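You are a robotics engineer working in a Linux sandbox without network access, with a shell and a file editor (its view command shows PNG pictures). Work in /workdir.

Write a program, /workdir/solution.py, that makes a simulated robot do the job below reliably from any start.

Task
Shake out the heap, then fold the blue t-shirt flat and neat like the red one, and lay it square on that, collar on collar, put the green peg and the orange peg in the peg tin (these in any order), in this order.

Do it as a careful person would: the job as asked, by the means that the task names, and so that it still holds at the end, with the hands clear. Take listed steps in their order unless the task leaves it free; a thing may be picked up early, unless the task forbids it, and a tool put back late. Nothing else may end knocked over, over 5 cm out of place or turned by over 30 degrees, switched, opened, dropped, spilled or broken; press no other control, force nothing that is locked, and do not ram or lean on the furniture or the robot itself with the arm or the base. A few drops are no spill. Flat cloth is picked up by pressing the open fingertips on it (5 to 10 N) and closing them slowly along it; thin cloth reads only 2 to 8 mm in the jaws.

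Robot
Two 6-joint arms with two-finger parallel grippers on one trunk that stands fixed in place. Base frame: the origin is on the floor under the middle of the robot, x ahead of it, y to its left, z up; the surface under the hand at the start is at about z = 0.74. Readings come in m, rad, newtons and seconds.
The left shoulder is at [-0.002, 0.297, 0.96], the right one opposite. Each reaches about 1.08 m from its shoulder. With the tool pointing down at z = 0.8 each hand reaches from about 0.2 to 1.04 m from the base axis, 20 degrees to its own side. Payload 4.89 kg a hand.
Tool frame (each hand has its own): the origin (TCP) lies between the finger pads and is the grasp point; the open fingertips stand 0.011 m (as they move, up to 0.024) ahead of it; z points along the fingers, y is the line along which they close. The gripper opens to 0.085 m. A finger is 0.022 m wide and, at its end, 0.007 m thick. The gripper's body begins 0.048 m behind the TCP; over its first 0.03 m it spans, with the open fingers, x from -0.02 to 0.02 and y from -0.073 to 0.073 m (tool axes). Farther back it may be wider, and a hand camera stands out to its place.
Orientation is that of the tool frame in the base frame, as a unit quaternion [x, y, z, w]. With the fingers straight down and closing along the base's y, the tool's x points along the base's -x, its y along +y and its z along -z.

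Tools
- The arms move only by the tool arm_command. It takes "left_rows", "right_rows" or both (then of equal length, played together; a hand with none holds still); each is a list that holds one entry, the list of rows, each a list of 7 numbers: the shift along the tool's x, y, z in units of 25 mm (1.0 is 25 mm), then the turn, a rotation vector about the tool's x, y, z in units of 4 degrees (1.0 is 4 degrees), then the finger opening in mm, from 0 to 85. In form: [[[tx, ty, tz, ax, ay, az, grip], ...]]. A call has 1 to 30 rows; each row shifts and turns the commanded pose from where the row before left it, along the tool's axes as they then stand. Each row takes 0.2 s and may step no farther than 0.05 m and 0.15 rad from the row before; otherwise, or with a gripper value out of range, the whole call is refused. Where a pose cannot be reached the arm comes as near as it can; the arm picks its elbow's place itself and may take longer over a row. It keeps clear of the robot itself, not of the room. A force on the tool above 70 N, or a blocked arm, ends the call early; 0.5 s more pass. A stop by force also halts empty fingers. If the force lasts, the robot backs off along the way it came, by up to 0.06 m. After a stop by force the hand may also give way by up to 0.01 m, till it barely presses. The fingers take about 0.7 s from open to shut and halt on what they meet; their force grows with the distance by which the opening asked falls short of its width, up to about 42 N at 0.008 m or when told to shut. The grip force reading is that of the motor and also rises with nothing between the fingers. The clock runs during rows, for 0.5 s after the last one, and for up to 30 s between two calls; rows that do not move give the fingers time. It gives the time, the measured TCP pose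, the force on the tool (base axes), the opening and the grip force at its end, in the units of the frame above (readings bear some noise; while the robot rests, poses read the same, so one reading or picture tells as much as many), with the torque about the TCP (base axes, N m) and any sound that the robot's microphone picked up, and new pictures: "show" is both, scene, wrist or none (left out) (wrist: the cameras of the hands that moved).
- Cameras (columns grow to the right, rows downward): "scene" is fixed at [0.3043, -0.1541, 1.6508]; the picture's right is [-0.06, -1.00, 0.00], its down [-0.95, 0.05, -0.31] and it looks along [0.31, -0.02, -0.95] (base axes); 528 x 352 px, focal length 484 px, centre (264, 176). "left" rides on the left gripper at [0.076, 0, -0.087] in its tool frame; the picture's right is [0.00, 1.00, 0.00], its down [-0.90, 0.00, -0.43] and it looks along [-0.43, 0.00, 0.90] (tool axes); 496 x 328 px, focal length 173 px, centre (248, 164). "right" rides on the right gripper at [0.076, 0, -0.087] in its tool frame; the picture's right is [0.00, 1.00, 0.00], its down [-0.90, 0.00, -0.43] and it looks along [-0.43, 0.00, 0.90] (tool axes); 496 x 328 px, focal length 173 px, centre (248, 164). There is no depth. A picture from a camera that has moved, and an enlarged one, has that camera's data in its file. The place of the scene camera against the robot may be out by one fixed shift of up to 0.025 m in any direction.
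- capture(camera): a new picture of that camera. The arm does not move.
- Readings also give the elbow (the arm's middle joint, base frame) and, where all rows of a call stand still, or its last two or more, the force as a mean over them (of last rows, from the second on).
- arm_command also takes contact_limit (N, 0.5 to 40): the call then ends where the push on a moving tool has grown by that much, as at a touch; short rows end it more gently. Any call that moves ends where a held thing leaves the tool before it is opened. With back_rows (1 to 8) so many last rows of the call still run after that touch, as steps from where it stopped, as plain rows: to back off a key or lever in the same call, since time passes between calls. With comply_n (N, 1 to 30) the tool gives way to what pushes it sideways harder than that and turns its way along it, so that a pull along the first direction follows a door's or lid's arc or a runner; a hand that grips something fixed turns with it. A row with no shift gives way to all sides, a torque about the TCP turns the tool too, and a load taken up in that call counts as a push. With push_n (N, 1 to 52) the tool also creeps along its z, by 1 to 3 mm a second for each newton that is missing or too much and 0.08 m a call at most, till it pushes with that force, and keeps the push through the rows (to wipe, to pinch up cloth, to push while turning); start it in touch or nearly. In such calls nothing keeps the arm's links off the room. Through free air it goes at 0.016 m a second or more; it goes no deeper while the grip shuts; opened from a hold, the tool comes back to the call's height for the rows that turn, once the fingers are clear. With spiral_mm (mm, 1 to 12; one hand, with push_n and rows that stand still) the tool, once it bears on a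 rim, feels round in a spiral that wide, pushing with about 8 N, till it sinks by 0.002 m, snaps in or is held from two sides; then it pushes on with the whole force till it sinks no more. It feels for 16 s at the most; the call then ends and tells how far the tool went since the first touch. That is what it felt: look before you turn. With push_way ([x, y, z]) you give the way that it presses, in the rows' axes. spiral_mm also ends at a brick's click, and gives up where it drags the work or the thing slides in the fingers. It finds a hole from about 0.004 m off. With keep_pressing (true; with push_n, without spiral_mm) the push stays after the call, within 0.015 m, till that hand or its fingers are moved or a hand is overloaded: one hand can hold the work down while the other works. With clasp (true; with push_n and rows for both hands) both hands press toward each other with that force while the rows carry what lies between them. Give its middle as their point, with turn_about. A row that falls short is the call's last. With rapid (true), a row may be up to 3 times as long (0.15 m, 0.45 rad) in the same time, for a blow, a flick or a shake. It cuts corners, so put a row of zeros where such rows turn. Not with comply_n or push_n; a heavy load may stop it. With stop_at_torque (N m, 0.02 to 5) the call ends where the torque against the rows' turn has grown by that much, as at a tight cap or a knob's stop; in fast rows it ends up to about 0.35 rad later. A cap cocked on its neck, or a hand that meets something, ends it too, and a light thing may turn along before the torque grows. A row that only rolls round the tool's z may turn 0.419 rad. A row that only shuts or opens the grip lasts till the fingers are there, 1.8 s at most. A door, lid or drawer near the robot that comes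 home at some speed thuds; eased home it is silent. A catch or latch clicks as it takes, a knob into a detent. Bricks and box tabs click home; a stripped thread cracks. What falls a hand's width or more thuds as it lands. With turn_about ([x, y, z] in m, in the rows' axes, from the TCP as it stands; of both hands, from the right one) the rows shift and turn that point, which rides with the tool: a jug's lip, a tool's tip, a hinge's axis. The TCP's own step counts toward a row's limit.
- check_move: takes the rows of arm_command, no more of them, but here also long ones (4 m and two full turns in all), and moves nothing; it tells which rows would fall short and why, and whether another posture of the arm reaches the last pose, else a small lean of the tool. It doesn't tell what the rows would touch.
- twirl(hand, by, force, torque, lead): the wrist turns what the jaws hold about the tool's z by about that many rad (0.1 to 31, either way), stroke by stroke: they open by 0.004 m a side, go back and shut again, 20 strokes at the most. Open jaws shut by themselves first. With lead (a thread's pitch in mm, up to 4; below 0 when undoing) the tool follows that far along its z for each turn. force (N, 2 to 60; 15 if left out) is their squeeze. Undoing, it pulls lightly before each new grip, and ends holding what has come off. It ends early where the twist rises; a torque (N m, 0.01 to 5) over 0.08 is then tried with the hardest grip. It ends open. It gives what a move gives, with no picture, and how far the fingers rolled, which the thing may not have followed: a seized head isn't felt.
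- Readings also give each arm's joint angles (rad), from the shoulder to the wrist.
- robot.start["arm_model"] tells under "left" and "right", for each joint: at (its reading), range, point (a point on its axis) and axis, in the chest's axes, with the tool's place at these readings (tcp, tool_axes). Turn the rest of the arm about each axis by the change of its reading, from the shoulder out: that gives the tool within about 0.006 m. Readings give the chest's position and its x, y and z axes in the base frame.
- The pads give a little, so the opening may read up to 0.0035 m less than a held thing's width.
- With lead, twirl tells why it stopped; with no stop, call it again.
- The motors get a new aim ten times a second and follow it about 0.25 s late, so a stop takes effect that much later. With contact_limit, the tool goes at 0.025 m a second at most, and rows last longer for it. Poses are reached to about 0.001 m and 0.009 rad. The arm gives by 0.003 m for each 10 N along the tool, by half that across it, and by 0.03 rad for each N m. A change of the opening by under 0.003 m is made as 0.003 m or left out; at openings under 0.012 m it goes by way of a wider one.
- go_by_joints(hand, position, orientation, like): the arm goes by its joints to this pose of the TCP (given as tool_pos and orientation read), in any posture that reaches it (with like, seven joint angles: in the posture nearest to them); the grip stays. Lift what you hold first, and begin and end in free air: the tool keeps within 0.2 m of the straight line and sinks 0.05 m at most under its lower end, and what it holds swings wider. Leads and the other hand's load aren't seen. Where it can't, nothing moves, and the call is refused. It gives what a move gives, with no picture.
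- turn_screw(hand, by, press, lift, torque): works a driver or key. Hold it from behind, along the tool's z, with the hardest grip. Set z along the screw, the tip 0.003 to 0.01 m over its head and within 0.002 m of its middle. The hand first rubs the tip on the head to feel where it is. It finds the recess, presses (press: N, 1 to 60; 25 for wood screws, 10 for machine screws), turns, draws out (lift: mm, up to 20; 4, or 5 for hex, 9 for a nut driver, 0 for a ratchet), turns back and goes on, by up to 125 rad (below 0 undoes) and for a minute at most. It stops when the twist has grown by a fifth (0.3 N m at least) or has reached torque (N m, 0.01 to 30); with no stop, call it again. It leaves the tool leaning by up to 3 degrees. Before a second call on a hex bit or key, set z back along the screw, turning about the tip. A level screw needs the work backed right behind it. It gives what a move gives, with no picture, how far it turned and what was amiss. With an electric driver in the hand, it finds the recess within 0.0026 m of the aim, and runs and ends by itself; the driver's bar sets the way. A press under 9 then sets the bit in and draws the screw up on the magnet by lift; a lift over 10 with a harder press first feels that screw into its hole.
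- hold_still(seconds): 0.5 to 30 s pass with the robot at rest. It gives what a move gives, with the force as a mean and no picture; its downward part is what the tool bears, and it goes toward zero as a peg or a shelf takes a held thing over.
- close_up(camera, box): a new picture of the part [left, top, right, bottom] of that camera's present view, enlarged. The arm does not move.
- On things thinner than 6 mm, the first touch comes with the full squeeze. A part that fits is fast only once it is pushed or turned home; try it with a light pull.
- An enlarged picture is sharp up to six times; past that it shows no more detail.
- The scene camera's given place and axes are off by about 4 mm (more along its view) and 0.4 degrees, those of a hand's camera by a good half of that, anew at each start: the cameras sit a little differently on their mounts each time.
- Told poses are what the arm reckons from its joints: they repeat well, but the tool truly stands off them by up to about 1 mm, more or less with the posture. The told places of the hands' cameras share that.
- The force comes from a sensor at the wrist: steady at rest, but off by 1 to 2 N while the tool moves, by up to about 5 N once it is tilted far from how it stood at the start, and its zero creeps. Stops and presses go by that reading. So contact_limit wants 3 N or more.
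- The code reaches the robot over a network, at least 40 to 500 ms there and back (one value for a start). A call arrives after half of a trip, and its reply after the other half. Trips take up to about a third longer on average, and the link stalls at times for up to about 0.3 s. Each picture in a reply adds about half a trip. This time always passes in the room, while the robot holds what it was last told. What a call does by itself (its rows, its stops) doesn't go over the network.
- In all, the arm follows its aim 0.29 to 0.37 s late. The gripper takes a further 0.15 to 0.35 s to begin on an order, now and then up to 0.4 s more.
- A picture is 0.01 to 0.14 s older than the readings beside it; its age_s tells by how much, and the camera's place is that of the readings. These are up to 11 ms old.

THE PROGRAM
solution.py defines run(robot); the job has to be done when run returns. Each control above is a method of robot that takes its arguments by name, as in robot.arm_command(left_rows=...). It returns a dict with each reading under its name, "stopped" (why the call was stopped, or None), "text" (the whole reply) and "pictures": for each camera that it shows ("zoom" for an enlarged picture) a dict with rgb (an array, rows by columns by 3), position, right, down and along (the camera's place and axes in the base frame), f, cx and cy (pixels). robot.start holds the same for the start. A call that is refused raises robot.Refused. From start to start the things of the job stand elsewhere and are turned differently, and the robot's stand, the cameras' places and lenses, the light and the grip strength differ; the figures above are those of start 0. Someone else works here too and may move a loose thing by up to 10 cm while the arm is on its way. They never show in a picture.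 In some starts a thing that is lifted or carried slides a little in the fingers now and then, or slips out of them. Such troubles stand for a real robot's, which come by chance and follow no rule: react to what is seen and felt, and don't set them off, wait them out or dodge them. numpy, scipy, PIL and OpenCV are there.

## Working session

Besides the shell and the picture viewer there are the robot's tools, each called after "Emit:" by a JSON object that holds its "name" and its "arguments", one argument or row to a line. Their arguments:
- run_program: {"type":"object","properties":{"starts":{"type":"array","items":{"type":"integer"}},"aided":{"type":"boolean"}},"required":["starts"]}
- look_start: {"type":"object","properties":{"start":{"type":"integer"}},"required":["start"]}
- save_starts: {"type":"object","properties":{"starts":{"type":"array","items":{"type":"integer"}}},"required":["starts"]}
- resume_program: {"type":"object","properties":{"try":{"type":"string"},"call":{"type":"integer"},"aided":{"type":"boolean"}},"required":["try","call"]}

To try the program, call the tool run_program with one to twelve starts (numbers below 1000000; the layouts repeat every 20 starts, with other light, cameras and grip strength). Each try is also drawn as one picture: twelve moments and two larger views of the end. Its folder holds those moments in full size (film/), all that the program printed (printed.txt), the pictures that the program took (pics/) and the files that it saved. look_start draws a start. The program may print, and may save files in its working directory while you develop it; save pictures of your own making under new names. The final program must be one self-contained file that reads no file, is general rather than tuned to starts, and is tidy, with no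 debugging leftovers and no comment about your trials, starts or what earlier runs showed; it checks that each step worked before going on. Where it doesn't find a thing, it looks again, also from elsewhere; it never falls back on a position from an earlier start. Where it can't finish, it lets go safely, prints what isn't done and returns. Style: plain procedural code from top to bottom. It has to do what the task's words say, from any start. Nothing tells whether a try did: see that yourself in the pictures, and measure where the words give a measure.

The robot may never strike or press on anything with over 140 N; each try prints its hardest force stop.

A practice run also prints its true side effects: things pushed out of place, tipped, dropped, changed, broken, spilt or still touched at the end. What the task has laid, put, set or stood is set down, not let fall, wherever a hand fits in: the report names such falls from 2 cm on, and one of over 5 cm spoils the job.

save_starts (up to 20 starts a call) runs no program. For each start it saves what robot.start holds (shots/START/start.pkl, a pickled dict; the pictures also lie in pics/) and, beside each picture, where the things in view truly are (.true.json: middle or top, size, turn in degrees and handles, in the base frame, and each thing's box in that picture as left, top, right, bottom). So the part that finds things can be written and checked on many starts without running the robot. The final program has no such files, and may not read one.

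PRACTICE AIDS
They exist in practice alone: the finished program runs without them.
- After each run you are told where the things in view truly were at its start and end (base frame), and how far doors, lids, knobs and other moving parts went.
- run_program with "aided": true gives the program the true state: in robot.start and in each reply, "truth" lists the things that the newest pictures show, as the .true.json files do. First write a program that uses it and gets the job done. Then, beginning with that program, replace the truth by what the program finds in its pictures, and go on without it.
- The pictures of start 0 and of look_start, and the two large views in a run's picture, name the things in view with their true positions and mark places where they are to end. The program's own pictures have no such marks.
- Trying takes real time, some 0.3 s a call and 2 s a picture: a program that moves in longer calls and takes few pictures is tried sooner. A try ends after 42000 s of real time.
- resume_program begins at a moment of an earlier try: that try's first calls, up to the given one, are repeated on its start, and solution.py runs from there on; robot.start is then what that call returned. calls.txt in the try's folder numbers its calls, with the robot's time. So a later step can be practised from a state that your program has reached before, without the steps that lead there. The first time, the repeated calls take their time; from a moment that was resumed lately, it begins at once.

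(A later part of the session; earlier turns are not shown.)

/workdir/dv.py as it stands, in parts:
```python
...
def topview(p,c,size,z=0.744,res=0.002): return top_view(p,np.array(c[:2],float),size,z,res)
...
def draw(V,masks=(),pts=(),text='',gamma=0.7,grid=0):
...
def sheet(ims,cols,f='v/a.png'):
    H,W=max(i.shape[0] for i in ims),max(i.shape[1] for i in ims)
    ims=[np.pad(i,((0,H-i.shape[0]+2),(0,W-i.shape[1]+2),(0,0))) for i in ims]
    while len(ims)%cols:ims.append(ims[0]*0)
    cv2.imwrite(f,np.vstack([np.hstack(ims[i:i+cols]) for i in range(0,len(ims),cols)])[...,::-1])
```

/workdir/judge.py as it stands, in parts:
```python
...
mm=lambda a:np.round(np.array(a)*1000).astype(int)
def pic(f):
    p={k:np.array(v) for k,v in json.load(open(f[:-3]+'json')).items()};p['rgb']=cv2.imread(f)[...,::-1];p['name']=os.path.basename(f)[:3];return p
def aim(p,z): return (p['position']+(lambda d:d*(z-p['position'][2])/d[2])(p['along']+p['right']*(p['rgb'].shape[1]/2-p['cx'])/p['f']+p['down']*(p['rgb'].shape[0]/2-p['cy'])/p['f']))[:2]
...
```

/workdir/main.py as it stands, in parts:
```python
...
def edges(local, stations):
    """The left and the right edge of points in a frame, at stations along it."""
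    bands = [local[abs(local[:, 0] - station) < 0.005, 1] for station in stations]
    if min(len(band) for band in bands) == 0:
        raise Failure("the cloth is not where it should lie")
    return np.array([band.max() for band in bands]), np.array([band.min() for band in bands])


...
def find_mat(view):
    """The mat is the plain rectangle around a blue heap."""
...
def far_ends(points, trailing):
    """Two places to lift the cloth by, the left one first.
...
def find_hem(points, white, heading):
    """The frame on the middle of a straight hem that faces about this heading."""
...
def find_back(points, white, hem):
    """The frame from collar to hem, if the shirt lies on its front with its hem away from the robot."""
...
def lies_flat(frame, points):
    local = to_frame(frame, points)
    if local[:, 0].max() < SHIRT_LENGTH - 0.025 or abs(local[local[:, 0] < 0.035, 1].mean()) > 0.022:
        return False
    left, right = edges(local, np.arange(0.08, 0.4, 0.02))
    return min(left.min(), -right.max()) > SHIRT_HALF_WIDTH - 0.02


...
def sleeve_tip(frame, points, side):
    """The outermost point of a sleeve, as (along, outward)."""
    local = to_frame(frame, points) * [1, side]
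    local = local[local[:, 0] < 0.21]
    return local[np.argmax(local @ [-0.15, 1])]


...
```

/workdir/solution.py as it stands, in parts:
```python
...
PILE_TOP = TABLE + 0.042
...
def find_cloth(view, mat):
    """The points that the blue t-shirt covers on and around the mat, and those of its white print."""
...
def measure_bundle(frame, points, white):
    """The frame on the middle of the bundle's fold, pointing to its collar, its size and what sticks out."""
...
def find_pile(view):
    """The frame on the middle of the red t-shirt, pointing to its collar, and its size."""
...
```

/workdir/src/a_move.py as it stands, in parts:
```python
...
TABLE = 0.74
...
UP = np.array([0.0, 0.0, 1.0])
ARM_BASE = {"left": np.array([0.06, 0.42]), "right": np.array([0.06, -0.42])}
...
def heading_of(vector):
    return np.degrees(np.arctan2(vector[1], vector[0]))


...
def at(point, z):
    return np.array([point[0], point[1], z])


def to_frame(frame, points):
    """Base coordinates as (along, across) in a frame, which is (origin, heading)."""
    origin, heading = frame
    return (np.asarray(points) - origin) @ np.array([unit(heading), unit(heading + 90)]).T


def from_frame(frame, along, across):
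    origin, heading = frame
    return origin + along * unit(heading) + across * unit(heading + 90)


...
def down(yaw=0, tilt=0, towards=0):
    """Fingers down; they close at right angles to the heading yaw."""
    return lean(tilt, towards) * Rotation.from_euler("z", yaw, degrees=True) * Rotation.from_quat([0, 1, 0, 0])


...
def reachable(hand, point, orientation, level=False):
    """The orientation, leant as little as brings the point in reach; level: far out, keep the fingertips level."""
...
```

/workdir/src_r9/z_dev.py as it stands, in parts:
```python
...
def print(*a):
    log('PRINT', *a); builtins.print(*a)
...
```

```bash
cd /workdir; head -c 1500 runs/022_start380/calls.txt; echo; wc runs/022_start380/calls.txt; grep -n -i "block" runs/022_start380/calls.txt | cut -c1-400; ls runs/022_start380/pics | wc -l; ls runs/022_start380/pics | head -20; cat judge.py; cat kin.py | head -60
```

```text
1 2.0 s arm_command
2 2.5 s close_up
3 6.1 s arm_command
4 6.5 s close_up
5 10.4 s arm_command
6 10.9 s close_up
7 15.7 s arm_command
8 27.1 s arm_command
9 29.9 s arm_command
10 33.5 s arm_command
11 36.0 s arm_command
12 40.7 s arm_command
13 40.9 s capture
14 43.8 s arm_command
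15 48.1 s arm_command
16 51.7 s arm_command
17 55.6 s arm_command
18 56.0 s close_up
19 60.6 s arm_command
20 70.0 s arm_command
21 75.5 s arm_command
22 78.4 s arm_command
23 81.4 s arm_command
24 81.9 s close_up
25 85.4 s arm_command
26 94.2 s arm_command
27 98.3 s arm_command
28 100.7 s arm_command
29 104.9 s arm_command
30 108.0 s arm_command
31 111.8 s arm_command
32 112.3 s close_up
33 116.5 s arm_command
34 125.5 s arm_command
35 129.4 s arm_command
36 131.8 s arm_command
37 135.8 s arm_command
38 138.8 s arm_command
39 142.7 s arm_command
40 143.1 s close_up
41 147.7 s arm_command
42 151.9 s arm_command
43 156.4 s arm_command
44 158.8 s arm_command
45 163.9 s arm_command
46 167.1 s arm_command
47 171.0 s arm_command
48 171.4 s close_up
49 175.0 s arm_command
50 183.8 s arm_command
51 186.1 s arm_command
52 188.9 s arm_command
53 191.5 s arm_command
54 192.0 s close_up
55 195.1 s arm_command
56 204.3 s arm_command
57 206.6 s arm_command
58 209.6 s arm_command
59 212.0 s arm_command
60 212.5 s close_up
61 215.9 s arm_command
62 224.3 s arm_command
63 226.8 s arm_command
64 229.6 s arm_command
65 232.2 s arm_command
66 232.7 s close_up
67 235.8 s arm_command
68 240.8 s arm_command
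69 243.1 s ar
  606  2424 14341 runs/022_start380/calls.txt
552
000_left.json
000_left.png
000_right.json
000_right.png
000_scene.json
000_scene.png
001_left.json
001_left.png
001_right.json
001_right.png
002_zoom.json
002_zoom.png
003_left.json
003_left.png
003_right.json
003_right.png
005_zoom.json
005_zoom.png
006_left.json
006_left.png
"""python3 judge.py run_dir... : bundle and stacked views of unaided tries, with measures"""
import sys, json, os
exec(open('/workdir/dv.py').read())
mm=lambda a:np.round(np.array(a)*1000).astype(int)
def pic(f):
    p={k:np.array(v) for k,v in json.load(open(f[:-3]+'json')).items()};p['rgb']=cv2.imread(f)[...,::-1];p['name']=os.path.basename(f)[:3];return p
def aim(p,z): return (p['position']+(lambda d:d*(z-p['position'][2])/d[2])(p['along']+p['right']*(p['rgb'].shape[1]/2-p['cx'])/p['f']+p['down']*(p['rgb'].shape[0]/2-p['cy'])/p['f']))[:2]
if __name__=='__main__':
  ims=[]
  for d in sys.argv[1:]:
    Z=[pic(f) for f in sorted(glob.glob(d+'/pics/*zoom.png'))]
    M=find_mat(topview(Z[0],(0.52,-0.37),(0.8,0.92),TABLE,0.003));pile=None;half=None;end=None
    for p in Z[1:]:
        h=p['position'][2];c=aim(p,0.78)
        if abs(h-(PILE_TOP-0.007+0.36))<0.012 and c[1]>-0.2:
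            pile=find_pile(topview(p,c,(0.36,0.4),PILE_TOP-0.007,0.0015)) or pile
        elif abs(h-(TABLE+0.458))<0.012 and c[1]<-0.2: half=p
        elif abs(h-(PILE_TOP+0.432))<0.012 and c[1]>-0.2: end=p
    tag=d.split('start')[-1].strip('/')
    if half is not None:
        c=box_around(find_cloth(topview(half,aim(half,0.758),(0.38,0.36),0.758,0.0015),M)[0])['middle']
        ims.append(draw(topview(half,c,(0.3,0.28),0.758,0.001),text=tag+' bundle',gamma=0.6))
    if end is None: print(tag,'no end');continue
    F=pile['frame'];V=topview(end,F[0],(0.36,0.4),PILE_TOP+0.012,0.0015)
    P=V['xy'][blobs(opened(V,closed(V,V['warm']<M['warm']-0.85,0.012),0.004))[0]];L=to_frame(F,P)
    st=L[:,0].max()-np.arange(0.04,0.18,0.01);C=centred(F,P,st);K=to_frame(C,P);a,b=edges(K,st)
    print(tag,'red',mm([pile['length'],pile['width']]),'| beyond red: collar',mm(L[:,0].max()-pile['length']/2),'left',mm(L[:,1].max()-pile['width']/2),'right',mm(-L[:,1].min()-pile['width']/2),
          '| width',mm(np.median(a-b)),'sticks out',mm(abs(K[:,1]).max()-np.median(a-b)/2),'turn',round(C[1]-F[1]))
    V=topview(end,F[0],(0.3,0.28),0.80,0.001);im=draw(V,text=tag+' stacked',gamma=0.6);rect(im,V,F,pile['length'],pile['width']);ims.append(im)
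  sheet(ims,min(6,len(ims)))
import numpy as np,mock,solution as S
from mock import *
np.set_printoptions(precision=3,suppress=True,linewidth=200)
def setpose(m,h,p,o):
    a=m.arm[h];p=np.array(p)-o.apply([0,0,0.024]);p0,o0=m.pose[h]
    from scipy.spatial.transform import Slerp
    l0,l1=S.lean_and_yaw(o0),S.lean_and_yaw(o)
    for t in np.linspace(0.1,1,10):
        l=l0+(l1-l0)*t;q,e=a.ik(p0+(p-p0)*t,Rot.from_rotvec([l[0],l[1],0])*S.down(np.degrees(l[2])));a.q=q
    m.pose[h]=(p,o);return e
def clear(m):
    L,R=m.links('left'),m.links('right')
    return min((round(segdist(a,b,c,e)-r1-r2,3),i,j) for i,(a,b,r1) in enumerate(L) for j,(c,e,r2) in enumerate(R))
if __name__=='__main__':
  for n,hd,l,r in(('273 fail',0,[0.282,-0.345,0.805],[0.268,-0.471,0.808]),('273 ok',0,[0.278,-0.344,0.782],[0.263,-0.471,0.782]),('275 fail',0,[0.26,-0.315,0.798],[0.252,-0.461,0.806]),('276 fail',11,[0.297,-0.338,0.766],[0.317,-0.483,0.765]),('276 ok',11,[0.349,-0.328,0.747],[0.369,-0.473,0.744]),
    ('274 ok',1,[0.283,-0.328,0.784],[0.28,-0.463,0.783]),('270 ok',0,[0.253,-0.178,0.784],[0.249,-0.316,0.783]),('262 ok',3,[0.289,-0.317,0.784],[0.296,-0.457,0.782])):
    m=Mock(0);m.S=S
    for h,p,t in(('left',l,20),('right',r,4)):
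        o=S.reachable(h,np.array(p),S.down(hd+90,t,hd-90*S.SIDE[h]));e=setpose(m,h,p,o)
    print(n,clear(m),m.arm['left'].q,m.arm['right'].q)
  for h in('left','right'):print(m.arm[h].fk(m.arm[h].q)[2])
```

View /workdir/runs/022_start380/film.png

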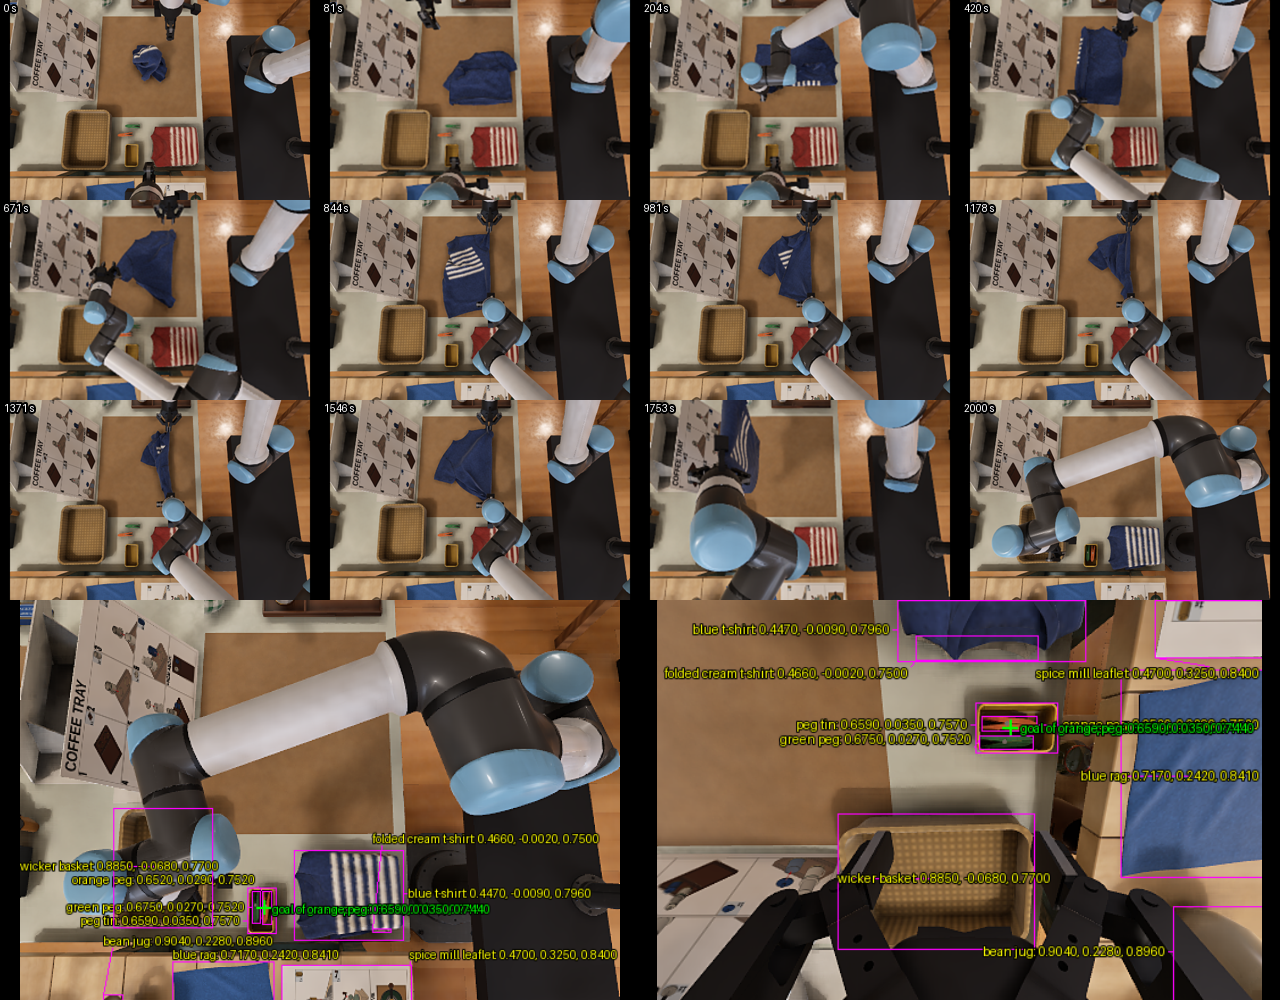

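```bash
cd /workdir; cat dv.py; cat > seq.py <<'E'
import sys
exec(open('/workdir/judge.py').read().split("if __name__")[0])
d=sys.argv[1];a,b=int(sys.argv[2]),int(sys.argv[3])
Z=[pic(f) for f in sorted(glob.glob(d+'/pics/*zoom.png'))]
M=find_mat(topview(Z[0],(0.52,-0.37),(0.8,0.92),TABLE,0.003));print(M,len(Z))
ims=[]
for i,p in enumerate(Z[a:b]):
    c=aim(p,0.75)
    if c[1]>-0.2: continue
    V=topview(p,M['middle'],(0.56,0.62),TABLE+0.005,0.003)
    ims.append(draw(V,text=f"{a+i} {p['name']}",gamma=0.6))
sheet(ims,7)
E
python3 seq.py runs/022_start380 1 45
```

```text
import pickle,glob,numpy as np,cv2
np.set_printoptions(precision=3,suppress=True,linewidth=200)
exec(open('src/a_move.py').read()+open('src/b_see.py').read())
def load(f): return pickle.load(open(f,'rb'))
def T(p,name='blue t-shirt'): return next((o for o in p['truth'] or [] if o['name']==name and 'centre' in o),None)
def topview(p,c,size,z=0.744,res=0.002): return top_view(p,np.array(c[:2],float),size,z,res)
def getmat(f):
    import os
    p=load(sorted(glob.glob(os.path.dirname(f)+'/k01*'))[0]);return find_mat(topview(p,(0.55,-0.38),(0.8,0.95),TABLE,0.003))
def px(V,q): return (int(round((V['xy'][0,0,1]-q[1])/V['cell'])),int(round((V['xy'][0,0,0]-q[0])/V['cell'])))
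def draw(V,masks=(),pts=(),text='',gamma=0.7,grid=0):
    im=np.ascontiguousarray(np.clip(255*(V['rgb']/255)**gamma,0,255).astype(np.uint8));im[~V['seen']]=0
    if grid:
        for x in np.arange(0,1,grid):
            for y in np.arange(-1,1,grid):cv2.circle(im,px(V,(x,y)),1 if round(x*100)%10==0 and round(y*100)%10==0 else 0,(255,255,0),-1)
    for m,c in zip(masks,[(0,255,0),(255,0,255),(0,255,255)]):
        if m.dtype!=bool:
            k=np.zeros(V['seen'].shape,bool);ij=np.round((V['xy'][0,0]-m)/V['cell']).astype(int);k[ij[:,0],ij[:,1]]=1;m=k
        cv2.drawContours(im,cv2.findContours(m.astype(np.uint8),cv2.RETR_LIST,cv2.CHAIN_APPROX_NONE)[0],-1,c,1)
    for q in pts:cv2.circle(im,px(V,q),2,(255,0,0),-1)
    for i,t in enumerate(text.split('\n')):cv2.putText(im,t,(2,11+12*i),0,0.38,(255,255,255),1)
    return im
def rect(im,V,frame,l,w,c=(0,255,0)):
    cv2.polylines(im,[np.array([px(V,from_frame(frame,a*l/2,b*w/2)) for a,b in((1,1),(1,-1),(-1,-1),(-1,1))])],True,c,1)
def sheet(ims,cols,f='v/a.png'):
    H,W=max(i.shape[0] for i in ims),max(i.shape[1] for i in ims)
    ims=[np.pad(i,((0,H-i.shape[0]+2),(0,W-i.shape[1]+2),(0,0))) for i in ims]
    while len(ims)%cols:ims.append(ims[0]*0)
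    cv2.imwrite(f,np.vstack([np.hstack(ims[i:i+cols]) for i in range(0,len(ims),cols)])[...,::-1])
{'low': array([ 0.355, -0.697]), 'high': array([ 0.838, -0.151]), 'middle': array([ 0.597, -0.424]), 'warm': np.float32(0.810776), 'red': np.float32(0.36948586)} 80
```

View /workdir/v/a.png

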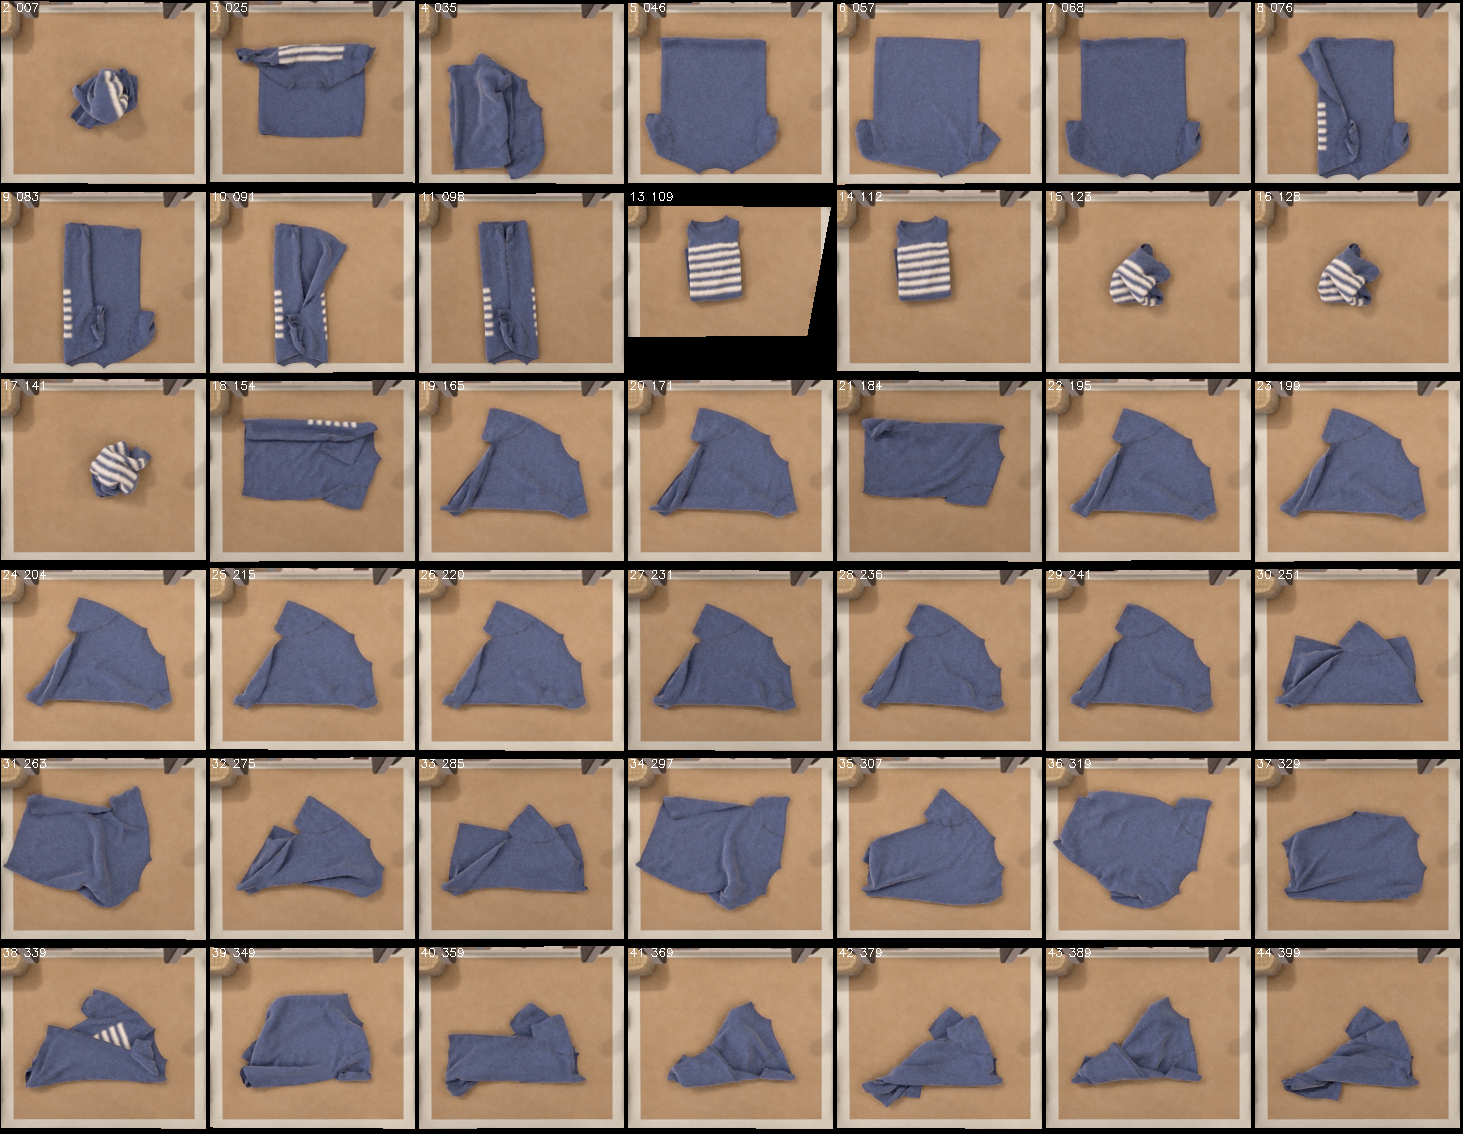

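```bash
cd /workdir; for d in runs/021_* runs/022_*; do echo $d $(stat -c '%y' $d/solution.py | cut -c6-19) $(stat -c '%y' $d/pics/000_scene.png | cut -c6-19) $(ls -t $d/pics/* | head -1 | xargs stat -c '%y' | cut -c6-19) $(stat -c '%y' $d/calls.txt | cut -c6-19) $(tail -1 $d/calls.txt); done; tail -5 watch.log; cat watch.sh; nproc; uptime
cat > mb.py <<'E'
import sys
exec(open('/workdir/judge.py').read().split("if __name__")[0])
ims=[]
for d in sys.argv[1:]:
    Z=[pic(f) for f in sorted(glob.glob(d+'/pics/*zoom.png'))]
    M=find_mat(topview(Z[0],(0.52,-0.37),(0.8,0.92),TABLE,0.003));pile=None
    for p in Z[1:]:
        h=p['position'][2];c=aim(p,0.78)
        if abs(h-(PILE_TOP-0.007+0.36))<0.012 and c[1]>-0.2:
            pile=find_pile(topview(p,c,(0.36,0.4),PILE_TOP-0.007,0.0015)) or pile
        elif abs(h-(TABLE+0.458))<0.012 and c[1]<-0.2:
            c=aim(p,0.758);V=topview(p,c,(0.38,0.36),0.758,0.0015)
            b=measure_bundle((c,0),*find_cloth(V,M))
            print(d[-3:],p['name'],'dl',mm(b['length']-pile['length']),'dw',mm(b['width']-pile['width']),'ex',mm(b['excess']),'askew',round(b['askew'],1),'head',round(b['frame'][1],1))
            ims.append(draw(topview(p,c,(0.3,0.28),0.758,0.001),text=d[-3:]+' '+p['name'],gamma=0.6))
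sheet(ims,5)
E
python3 mb.py runs/021_* runs/022_*
```

```text
runs/021_start364 12-30 03:32:52 01-01 00:00:00 01-01 00:00:00 01-01 00:00:00 112 360.6 s close_up
runs/021_start365 12-30 03:32:51 01-01 00:00:00 01-01 00:00:00 01-01 00:00:00 112 315.3 s close_up
runs/021_start368 12-30 03:32:52 01-01 00:00:00 01-01 00:00:00 01-01 00:00:00 112 327.0 s close_up
runs/021_start372 12-30 03:32:52 01-01 00:00:00 01-01 00:00:00 01-01 00:00:00 98 264.0 s close_up
runs/022_start380 12-30 05:45:28 01-01 00:00:00 01-01 00:00:00 01-01 00:00:00 606 1999.4 s close_up
runs/022_start381 12-30 05:45:32 01-01 00:00:00 01-01 00:00:00 01-01 00:00:00 98 276.8 s close_up
runs/022_start383 12-30 05:45:29 01-01 00:00:00 01-01 00:00:00 01-01 00:00:00 120 335.0 s close_up
runs/022_start386 12-30 05:47:37 01-01 00:00:00 01-01 00:00:00 01-01 00:00:00 98 272.3 s close_up
runs/022_start387 12-30 05:45:33 01-01 00:00:00 01-01 00:00:00 01-01 00:00:00 112 300.6 s close_up
runs/022_start389 12-30 05:45:32 01-01 00:00:00 01-01 00:00:00 01-01 00:00:00 98 282.8 s close_up
runs/022_start390 12-30 05:45:32 01-01 00:00:00 01-01 00:00:00 01-01 00:00:00 378 1138.4 s close_up
runs/022_start391 12-30 05:47:40 01-01 00:00:00 01-01 00:00:00 01-01 00:00:00 112 307.6 s close_up
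    1  0.1 11992       49:33 /process_api --firecracker-init --addr 0.0.0.0:2024 --max-ws-buffer-size 32768 --block-local-connections --log-vsock-port
 1046  0.0     0       31:18 [kworker/1:1-events_power_efficient]
   35  0.0     0       49:33 [kworker/u8:1-ext4-rsv-conversion]
while true; do date +%T; ps -eo pid,pcpu,rss,etime,args --sort=-pcpu | head -6 | cut -c1-150; sleep 120; done
2
 17:57:51 up 1 day, 16:37,  0 users,  load average: 0.00, 0.00, 0.00
364 099 dl 10 dw -5 ex 7 askew 3.2 head 2.3
365 099 dl 21 dw -6 ex 3 askew 0.6 head -0.3
368 099 dl 17 dw 0 ex 2 askew -3.2 head 4.1
372 080 dl 14 dw 1 ex 4 askew -1.1 head 6.9
380 109 dl 38 dw -10 ex 6 askew -0.5 head 4.5
380 612 dl 29 dw -6 ex 5 askew 0.9 head 5.7
381 081 dl 14 dw 3 ex 2 askew 1.8 head 4.4
383 099 dl 17 dw 4 ex 1 askew 1.6 head -1.2
386 081 dl 12 dw -1 ex 2 askew 1.5 head -0.8
387 089 dl 16 dw -5 ex 1 askew -0.5 head 0.6
389 081 dl 16 dw 10 ex 3 askew 2.1 head 2.4
390 383 dl 6 dw -5 ex 3 askew -0.7 head 1.8
391 099 dl 20 dw -2 ex 1 askew 0.2 head 1.1
```

View /workdir/v/a.png

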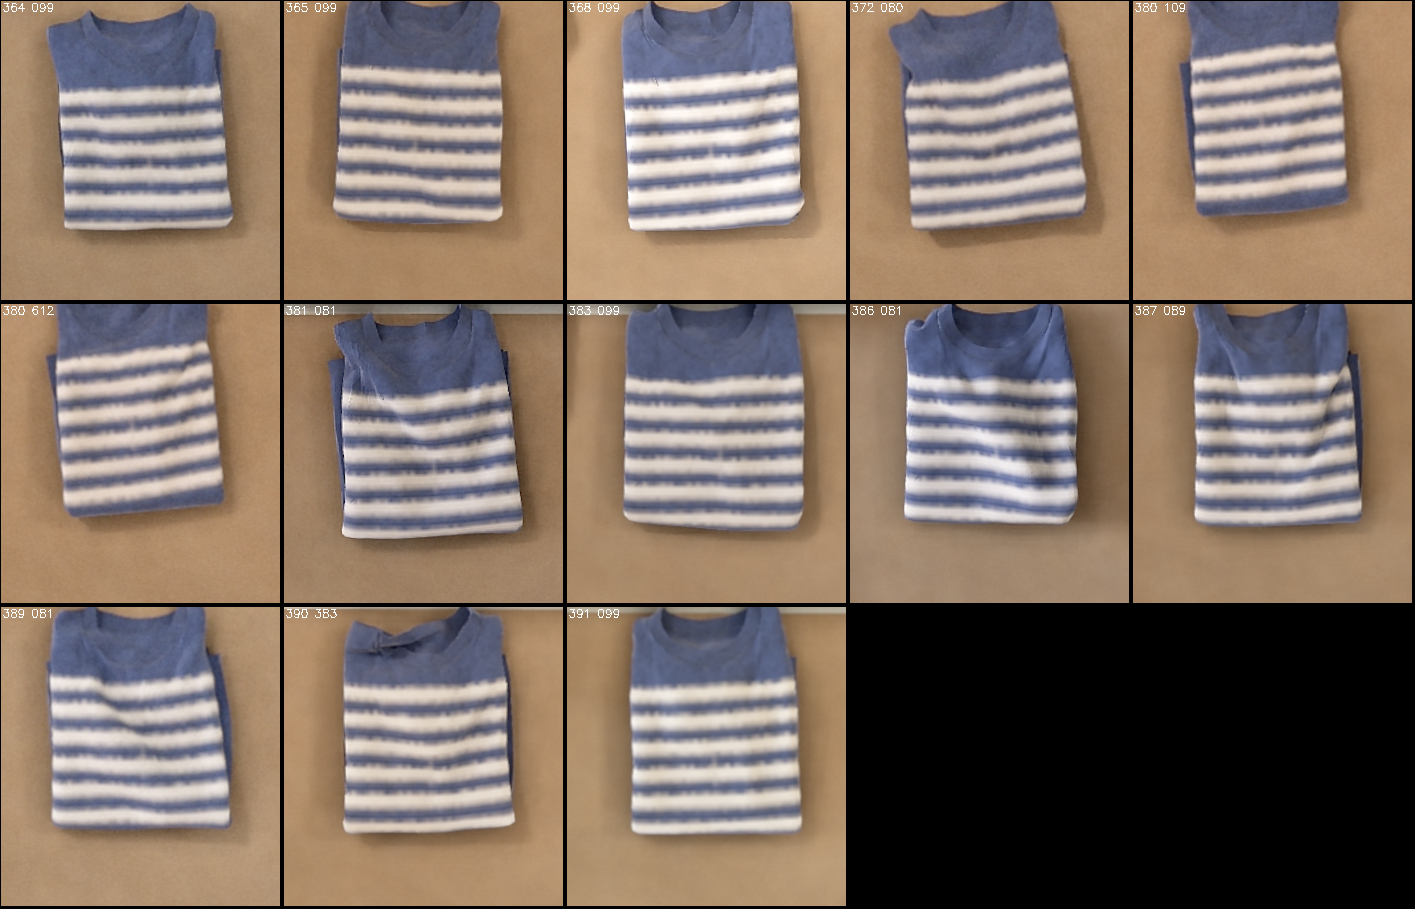

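```bash
cd /workdir; python3 seq.py runs/022_start390 1 52; cat > blk.py <<'E'
import sys
exec(open('/workdir/judge.py').read().split("if __name__")[0])
d='runs/022_start380'
Z=[pic(f) for f in sorted(glob.glob(d+'/pics/*zoom.png'))]
M=find_mat(topview(Z[0],(0.52,-0.37),(0.8,0.92),TABLE,0.003))
for i in range(17,34):
    P,W=find_cloth(topview(Z[i],M['middle'],(0.54,0.62),TABLE+0.005,0.002),M)
    out=[]
    for tr in (0,180):
        e=far_ends(P,tr);line=heading_of(e[0]-e[1]);yaw=max(line,90)-180
        o=reachable('left',at(e[0],TABLE),down(yaw,12,yaw),level=True)
        out.append((tr,mm(e[0]),mm(np.linalg.norm(e[0]-ARM_BASE['left'])),round(yaw),round(np.degrees(np.arccos(-o.apply(UP)[2])))))
    print(i,int(Z[i+1]['name'])-int(Z[i]['name']),out)
E
python3 blk.py
cat > bk.py <<'E'
import sys
exec(open('/workdir/judge.py').read().split("if __name__")[0])
for d in sys.argv[1:]:
    Z=[pic(f) for f in sorted(glob.glob(d+'/pics/*zoom.png'))]
    M=find_mat(topview(Z[0],(0.52,-0.37),(0.8,0.92),TABLE,0.003));pile=None
    for i,p in enumerate(Z):
        h=p['position'][2];c=aim(p,0.78)
        if abs(h-(PILE_TOP-0.007+0.36))<0.012 and c[1]>-0.2:
            pile=find_pile(topview(p,c,(0.36,0.4),PILE_TOP-0.007,0.0015)) or pile
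        elif abs(h-(TABLE+0.458))<0.012 and c[1]<-0.2:
            c=aim(p,0.758);V=topview(p,c,(0.38,0.36),0.758,0.0015)
            P,W=find_cloth(V,M);b=measure_bundle((c,0),P,W)
            S,SW=find_cloth(topview(Z[i-2],M['middle'],(0.54,0.62),TABLE+0.005,0.002),M)
            lo,hi=np.percentile(S[:,0],[0.3,99.5]);back=max(0.015,hi-0.73)
            print(d[-3:],p['name'],'mat',mm(M['low']),'strip',mm([lo,hi,hi-lo]),'back',mm(back),'fold',mm(b['frame'][0][0]),'collar-(hem-back)',mm(b['frame'][0][0]+b['length']-hi+back),'fold-(hem-back)',mm(b['frame'][0][0]-hi+back),'len',mm(b['length']),'red',mm(pile['length']),'y',mm(b['frame'][0][1]))
E
python3 bk.py runs/021_* runs/022_*
```

```text
{'low': array([ 0.238, -0.55 ]), 'high': array([0.736, 0.008]), 'middle': array([ 0.487, -0.271]), 'warm': np.float32(0.80790424), 'red': np.float32(0.35497427)} 51
17 13 [(0, array([ 576, -404]), np.int64(972), -39, 17), (180, array([ 538, -419]), np.int64(966), -51, 15)]
18 11 [(0, array([ 740, -233]), np.int64(943), -90, 15), (180, array([ 740, -232]), np.int64(942), -90, 14)]
19 6 [(0, array([ 769, -343]), np.int64(1041), -90, 53), (180, array([ 756, -337]), np.int64(1028), -90, 45)]
20 13 [(0, array([ 769, -343]), np.int64(1041), -90, 53), (180, array([ 489, -202]), np.int64(756), -90, 12)]
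21 11 [(0, array([ 740, -213]), np.int64(929), -90, 12), (180, array([ 739, -209]), np.int64(926), -90, 12)]
22 4 [(0, array([ 768, -360]), np.int64(1053), -90, 61), (180, array([ 490, -211]), np.int64(763), -90, 12)]
23 5 [(0, array([ 767, -361]), np.int64(1053), -90, 61), (180, array([ 490, -211]), np.int64(763), -90, 12)]
24 11 [(0, array([ 767, -362]), np.int64(1054), -90, 62), (180, array([ 490, -211]), np.int64(763), -90, 12)]
25 5 [(0, array([ 757, -359]), np.int64(1045), -90, 54), (180, array([ 477, -206]), np.int64(752), -90, 12)]
26 11 [(0, array([ 757, -358]), np.int64(1045), -90, 54), (180, array([ 476, -206]), np.int64(752), -90, 12)]
27 5 [(0, array([ 747, -359]), np.int64(1039), -90, 49), (180, array([ 479, -210]), np.int64(757), -90, 12)]
28 5 [(0, array([ 748, -371]), np.int64(1048), -90, 54), (180, array([ 483, -210]), np.int64(759), -90, 12)]
29 10 [(0, array([ 748, -371]), np.int64(1048), -90, 54), (180, array([ 483, -210]), np.int64(759), -90, 12)]
30 12 [(0, array([ 478, -197]), np.int64(746), -48, 12), (180, array([ 477, -199]), np.int64(747), -65, 12)]
31 12 [(0, array([ 552, -148]), np.int64(751), -60, 12), (180, array([ 733, -209]), np.int64(921), -90, 12)]
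32 10 [(0, array([ 489, -216]), np.int64(768), -40, 12), (180, array([ 484, -217]), np.int64(766), -83, 12)]
33 12 [(0, array([ 484, -204]), np.int64(755), -47, 12), (180, array([ 476, -225]), np.int64(767), -63, 12)]
364 099 mat [ 340 -649] strip [334 758 424] back 28 fold 529 collar-(hem-back) 21 fold-(hem-back) -201 len 223 red 213 y -344
365 099 mat [ 292 -652] strip [302 728 426] back 15 fold 518 collar-(hem-back) 38 fold-(hem-back) -195 len 233 red 211 y -348
368 099 mat [ 292 -706] strip [305 737 432] back 15 fold 524 collar-(hem-back) 36 fold-(hem-back) -198 len 233 red 216 y -385
372 080 mat [ 340 -649] strip [326 752 426] back 22 fold 536 collar-(hem-back) 35 fold-(hem-back) -194 len 229 red 215 y -331
380 109 mat [ 355 -697] strip [359 778 420] back 48 fold 545 collar-(hem-back) 61 fold-(hem-back) -185 len 245 red 208 y -380
380 612 mat [ 355 -697] strip [351 769 418] back 39 fold 549 collar-(hem-back) 57 fold-(hem-back) -181 len 239 red 210 y -391
381 081 mat [ 238 -604] strip [299 731 432] back 15 fold 512 collar-(hem-back) 25 fold-(hem-back) -204 len 230 red 216 y -294
383 099 mat [ 241 -598] strip [304 734 430] back 15 fold 522 collar-(hem-back) 34 fold-(hem-back) -198 len 231 red 214 y -274
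386 081 mat [ 295 -598] strip [304 728 424] back 15 fold 522 collar-(hem-back) 35 fold-(hem-back) -191 len 225 red 214 y -303
387 089 mat [ 295 -649] strip [301 727 426] back 15 fold 517 collar-(hem-back) 34 fold-(hem-back) -195 len 229 red 213 y -341
389 081 mat [ 295 -697] strip [308 736 428] back 15 fold 525 collar-(hem-back) 33 fold-(hem-back) -196 len 229 red 213 y -398
390 383 mat [ 238 -550] strip [295 723 428] back 15 fold 510 collar-(hem-back) 26 fold-(hem-back) -198 len 224 red 218 y -238
391 099 mat [ 244 -601] strip [300 728 428] back 15 fold 512 collar-(hem-back) 32 fold-(hem-back) -201 len 233 red 213 y -293
```

View /workdir/v/a.png

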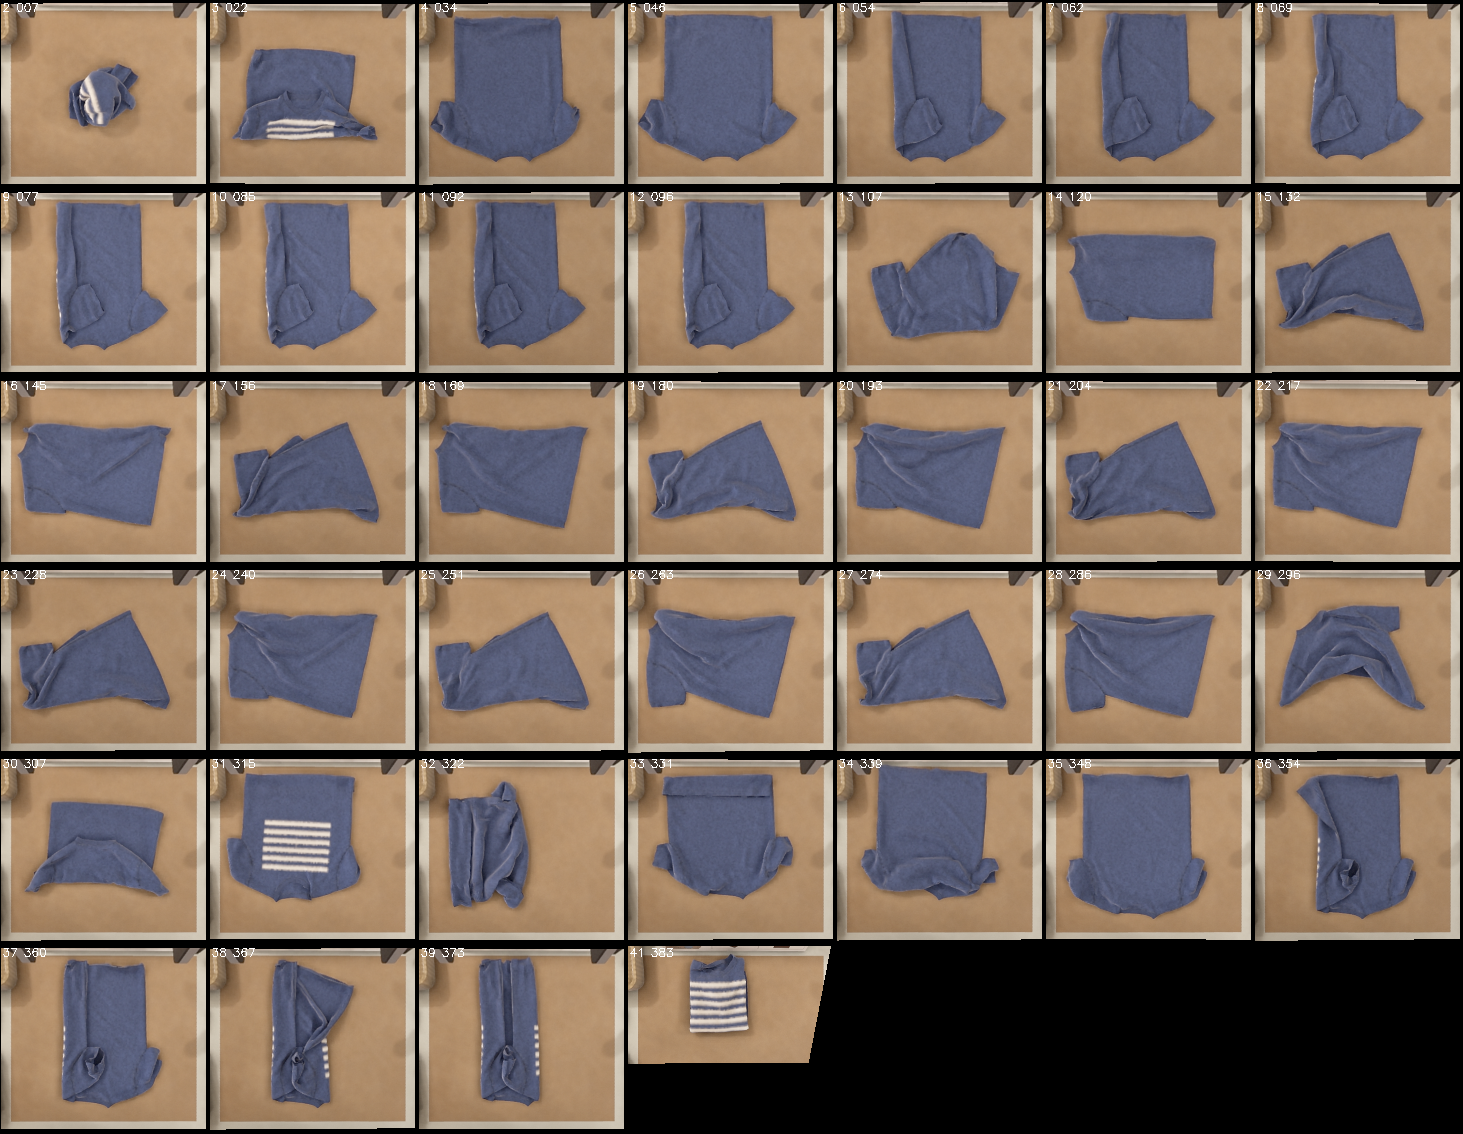

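```bash
cd /workdir; cat > rp.py <<'E'
import sys
exec(open('/workdir/judge.py').read().split("if __name__")[0])
ims=[]
for d in sys.argv[1:]:
    Z=[pic(f) for f in sorted(glob.glob(d+'/pics/*zoom.png'))]
    M=find_mat(topview(Z[0],(0.52,-0.37),(0.8,0.92),TABLE,0.003))
    def cl(i): return find_cloth(topview(Z[i],M['middle'],(0.54,0.62),TABLE+0.005,0.002),M)
    fr=None;last=None
    for i,p in enumerate(Z):
        h=p['position'][2];c=aim(p,0.78)
        if abs(h-(TABLE+0.515))<0.012:
            P,W=cl(i)
            try:
                hem=find_hem(P,W,0);f=hem and find_back(P,W,hem)
                if f and lies_flat(f,P): fr,last=f,i
            except Failure: pass
            if last is not None and i==last+1 and not (f and lies_flat(f,P)):
                P0,_=cl(last);L0=to_frame(fr,P0)
                near=np.linalg.norm(L0-sleeve_tip(fr,P0,1),axis=1)<0.035;al=np.median(L0[near,0]);out=L0[abs(L0[:,0]-al)<0.008,1].max()-0.017
                l,r=edges(to_frame(fr,P),np.array([.05,.08,.11,.14,.17,.2,.25,.3,.35,.39]))
                print(d[-3:],'sleeve tip',mm(sleeve_tip(fr,P0,1)),'grip',mm([al,out]),'left edge after',mm(l),'right',mm(np.median(r[-4:])))
                V=topview(Z[last],from_frame(fr,0.16,0.07),(0.36,0.4),0.745,0.002)
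                ims.append(draw(V,pts=[from_frame(fr,al,out)],text=d[-3:],gamma=0.5))
                ims.append(draw(topview(Z[i],from_frame(fr,0.16,0.07),(0.36,0.4),0.745,0.002),gamma=0.5))
        elif abs(h-(TABLE+0.458))<0.012 and c[1]<-0.2:
            S,_=cl(i-2);L=to_frame(fr,S);l,r=edges(L,[0.045]);pl=[max(l[0]-0.02,0.06),min(r[0]+0.02,-0.06)]
            print('      strip in frame: collar',mm(L[:,0].min()),'hem',mm(np.percentile(L[:,0],99.5)),'edge at grips',mm(edges(L[:,::-1],pl)[1]))
sheet(ims,8)
E
python3 rp.py runs/021_* runs/022_*
```

```text
364 sleeve tip [133 225] grip [135 208] left edge after [ 92  91  89  85  82  82  83  82 110 123] right -158
      strip in frame: collar 5 hem 438 edge at grips [21  5]
365 sleeve tip [111 225] grip [114 208] left edge after [ 83  84  81  80  81  82  83  91 122 123] right -160
      strip in frame: collar 1 hem 434 edge at grips [11  4]
368 sleeve tip [128 226] grip [130 209] left edge after [ 90  87  87  84  84  83  83  82 107 130] right -163
      strip in frame: collar 8 hem 450 edge at grips [18 19]
372 sleeve tip [105 237] grip [105 220] left edge after [87 87 87 84 86 86 88 90 91 93] right -157
      strip in frame: collar 0 hem 434 edge at grips [8 6]
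380 sleeve tip [151 208] grip [151 191] left edge after [182 198 202 202 148 150 147 145 143 143] right -171
380 sleeve tip [121 208] grip [125 191] left edge after [ 82  81  78  78  79  78  77  88 119 116] right -153
      strip in frame: collar 11 hem 438 edge at grips [20 19]
380 sleeve tip [ 89 199] grip [ 93 182] left edge after [ 81  79  78  76  76  76  76 101 139 127] right -155
      strip in frame: collar 4 hem 430 edge at grips [14 18]
381 sleeve tip [100 226] grip [105 209] left edge after [85 88 88 88 88 90 93 95 97 96] right -161
      strip in frame: collar 4 hem 445 edge at grips [14 10]
383 sleeve tip [117 231] grip [117 214] left edge after [ 91  93  93  90  92  94  94  94 129 147] right -162
      strip in frame: collar 6 hem 444 edge at grips [18  6]
386 sleeve tip [117 225] grip [119 208] left edge after [94 94 93 89 89 91 93 93 95 95] right -161
      strip in frame: collar 7 hem 437 edge at grips [19  8]
387 sleeve tip [127 215] grip [130 199] left edge after [ 84  87  83  82  80  81  82  88 123 114] right -157
      strip in frame: collar 2 hem 434 edge at grips [10 10]
389 sleeve tip [109 234] grip [109 217] left edge after [89 91 88 88 88 90 92 94 93 93] right -161
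      strip in frame: collar 8 hem 444 edge at grips [18 12]
390 sleeve tip [112 240] grip [114 223] left edge after [ 97 101 100 100 100 102 104 106 106 106] right -162
390 sleeve tip [120 215] grip [122 198] left edge after [ 93  95  93  90  88  88  87  87 122 146] right -160
      strip in frame: collar 5 hem 444 edge at grips [23 15]
391 sleeve tip [123 219] grip [124 202] left edge after [ 81  85  85  83  83  84  82  82 121 133] right -160
      strip in frame: collar 8 hem 444 edge at grips [18 10]
```

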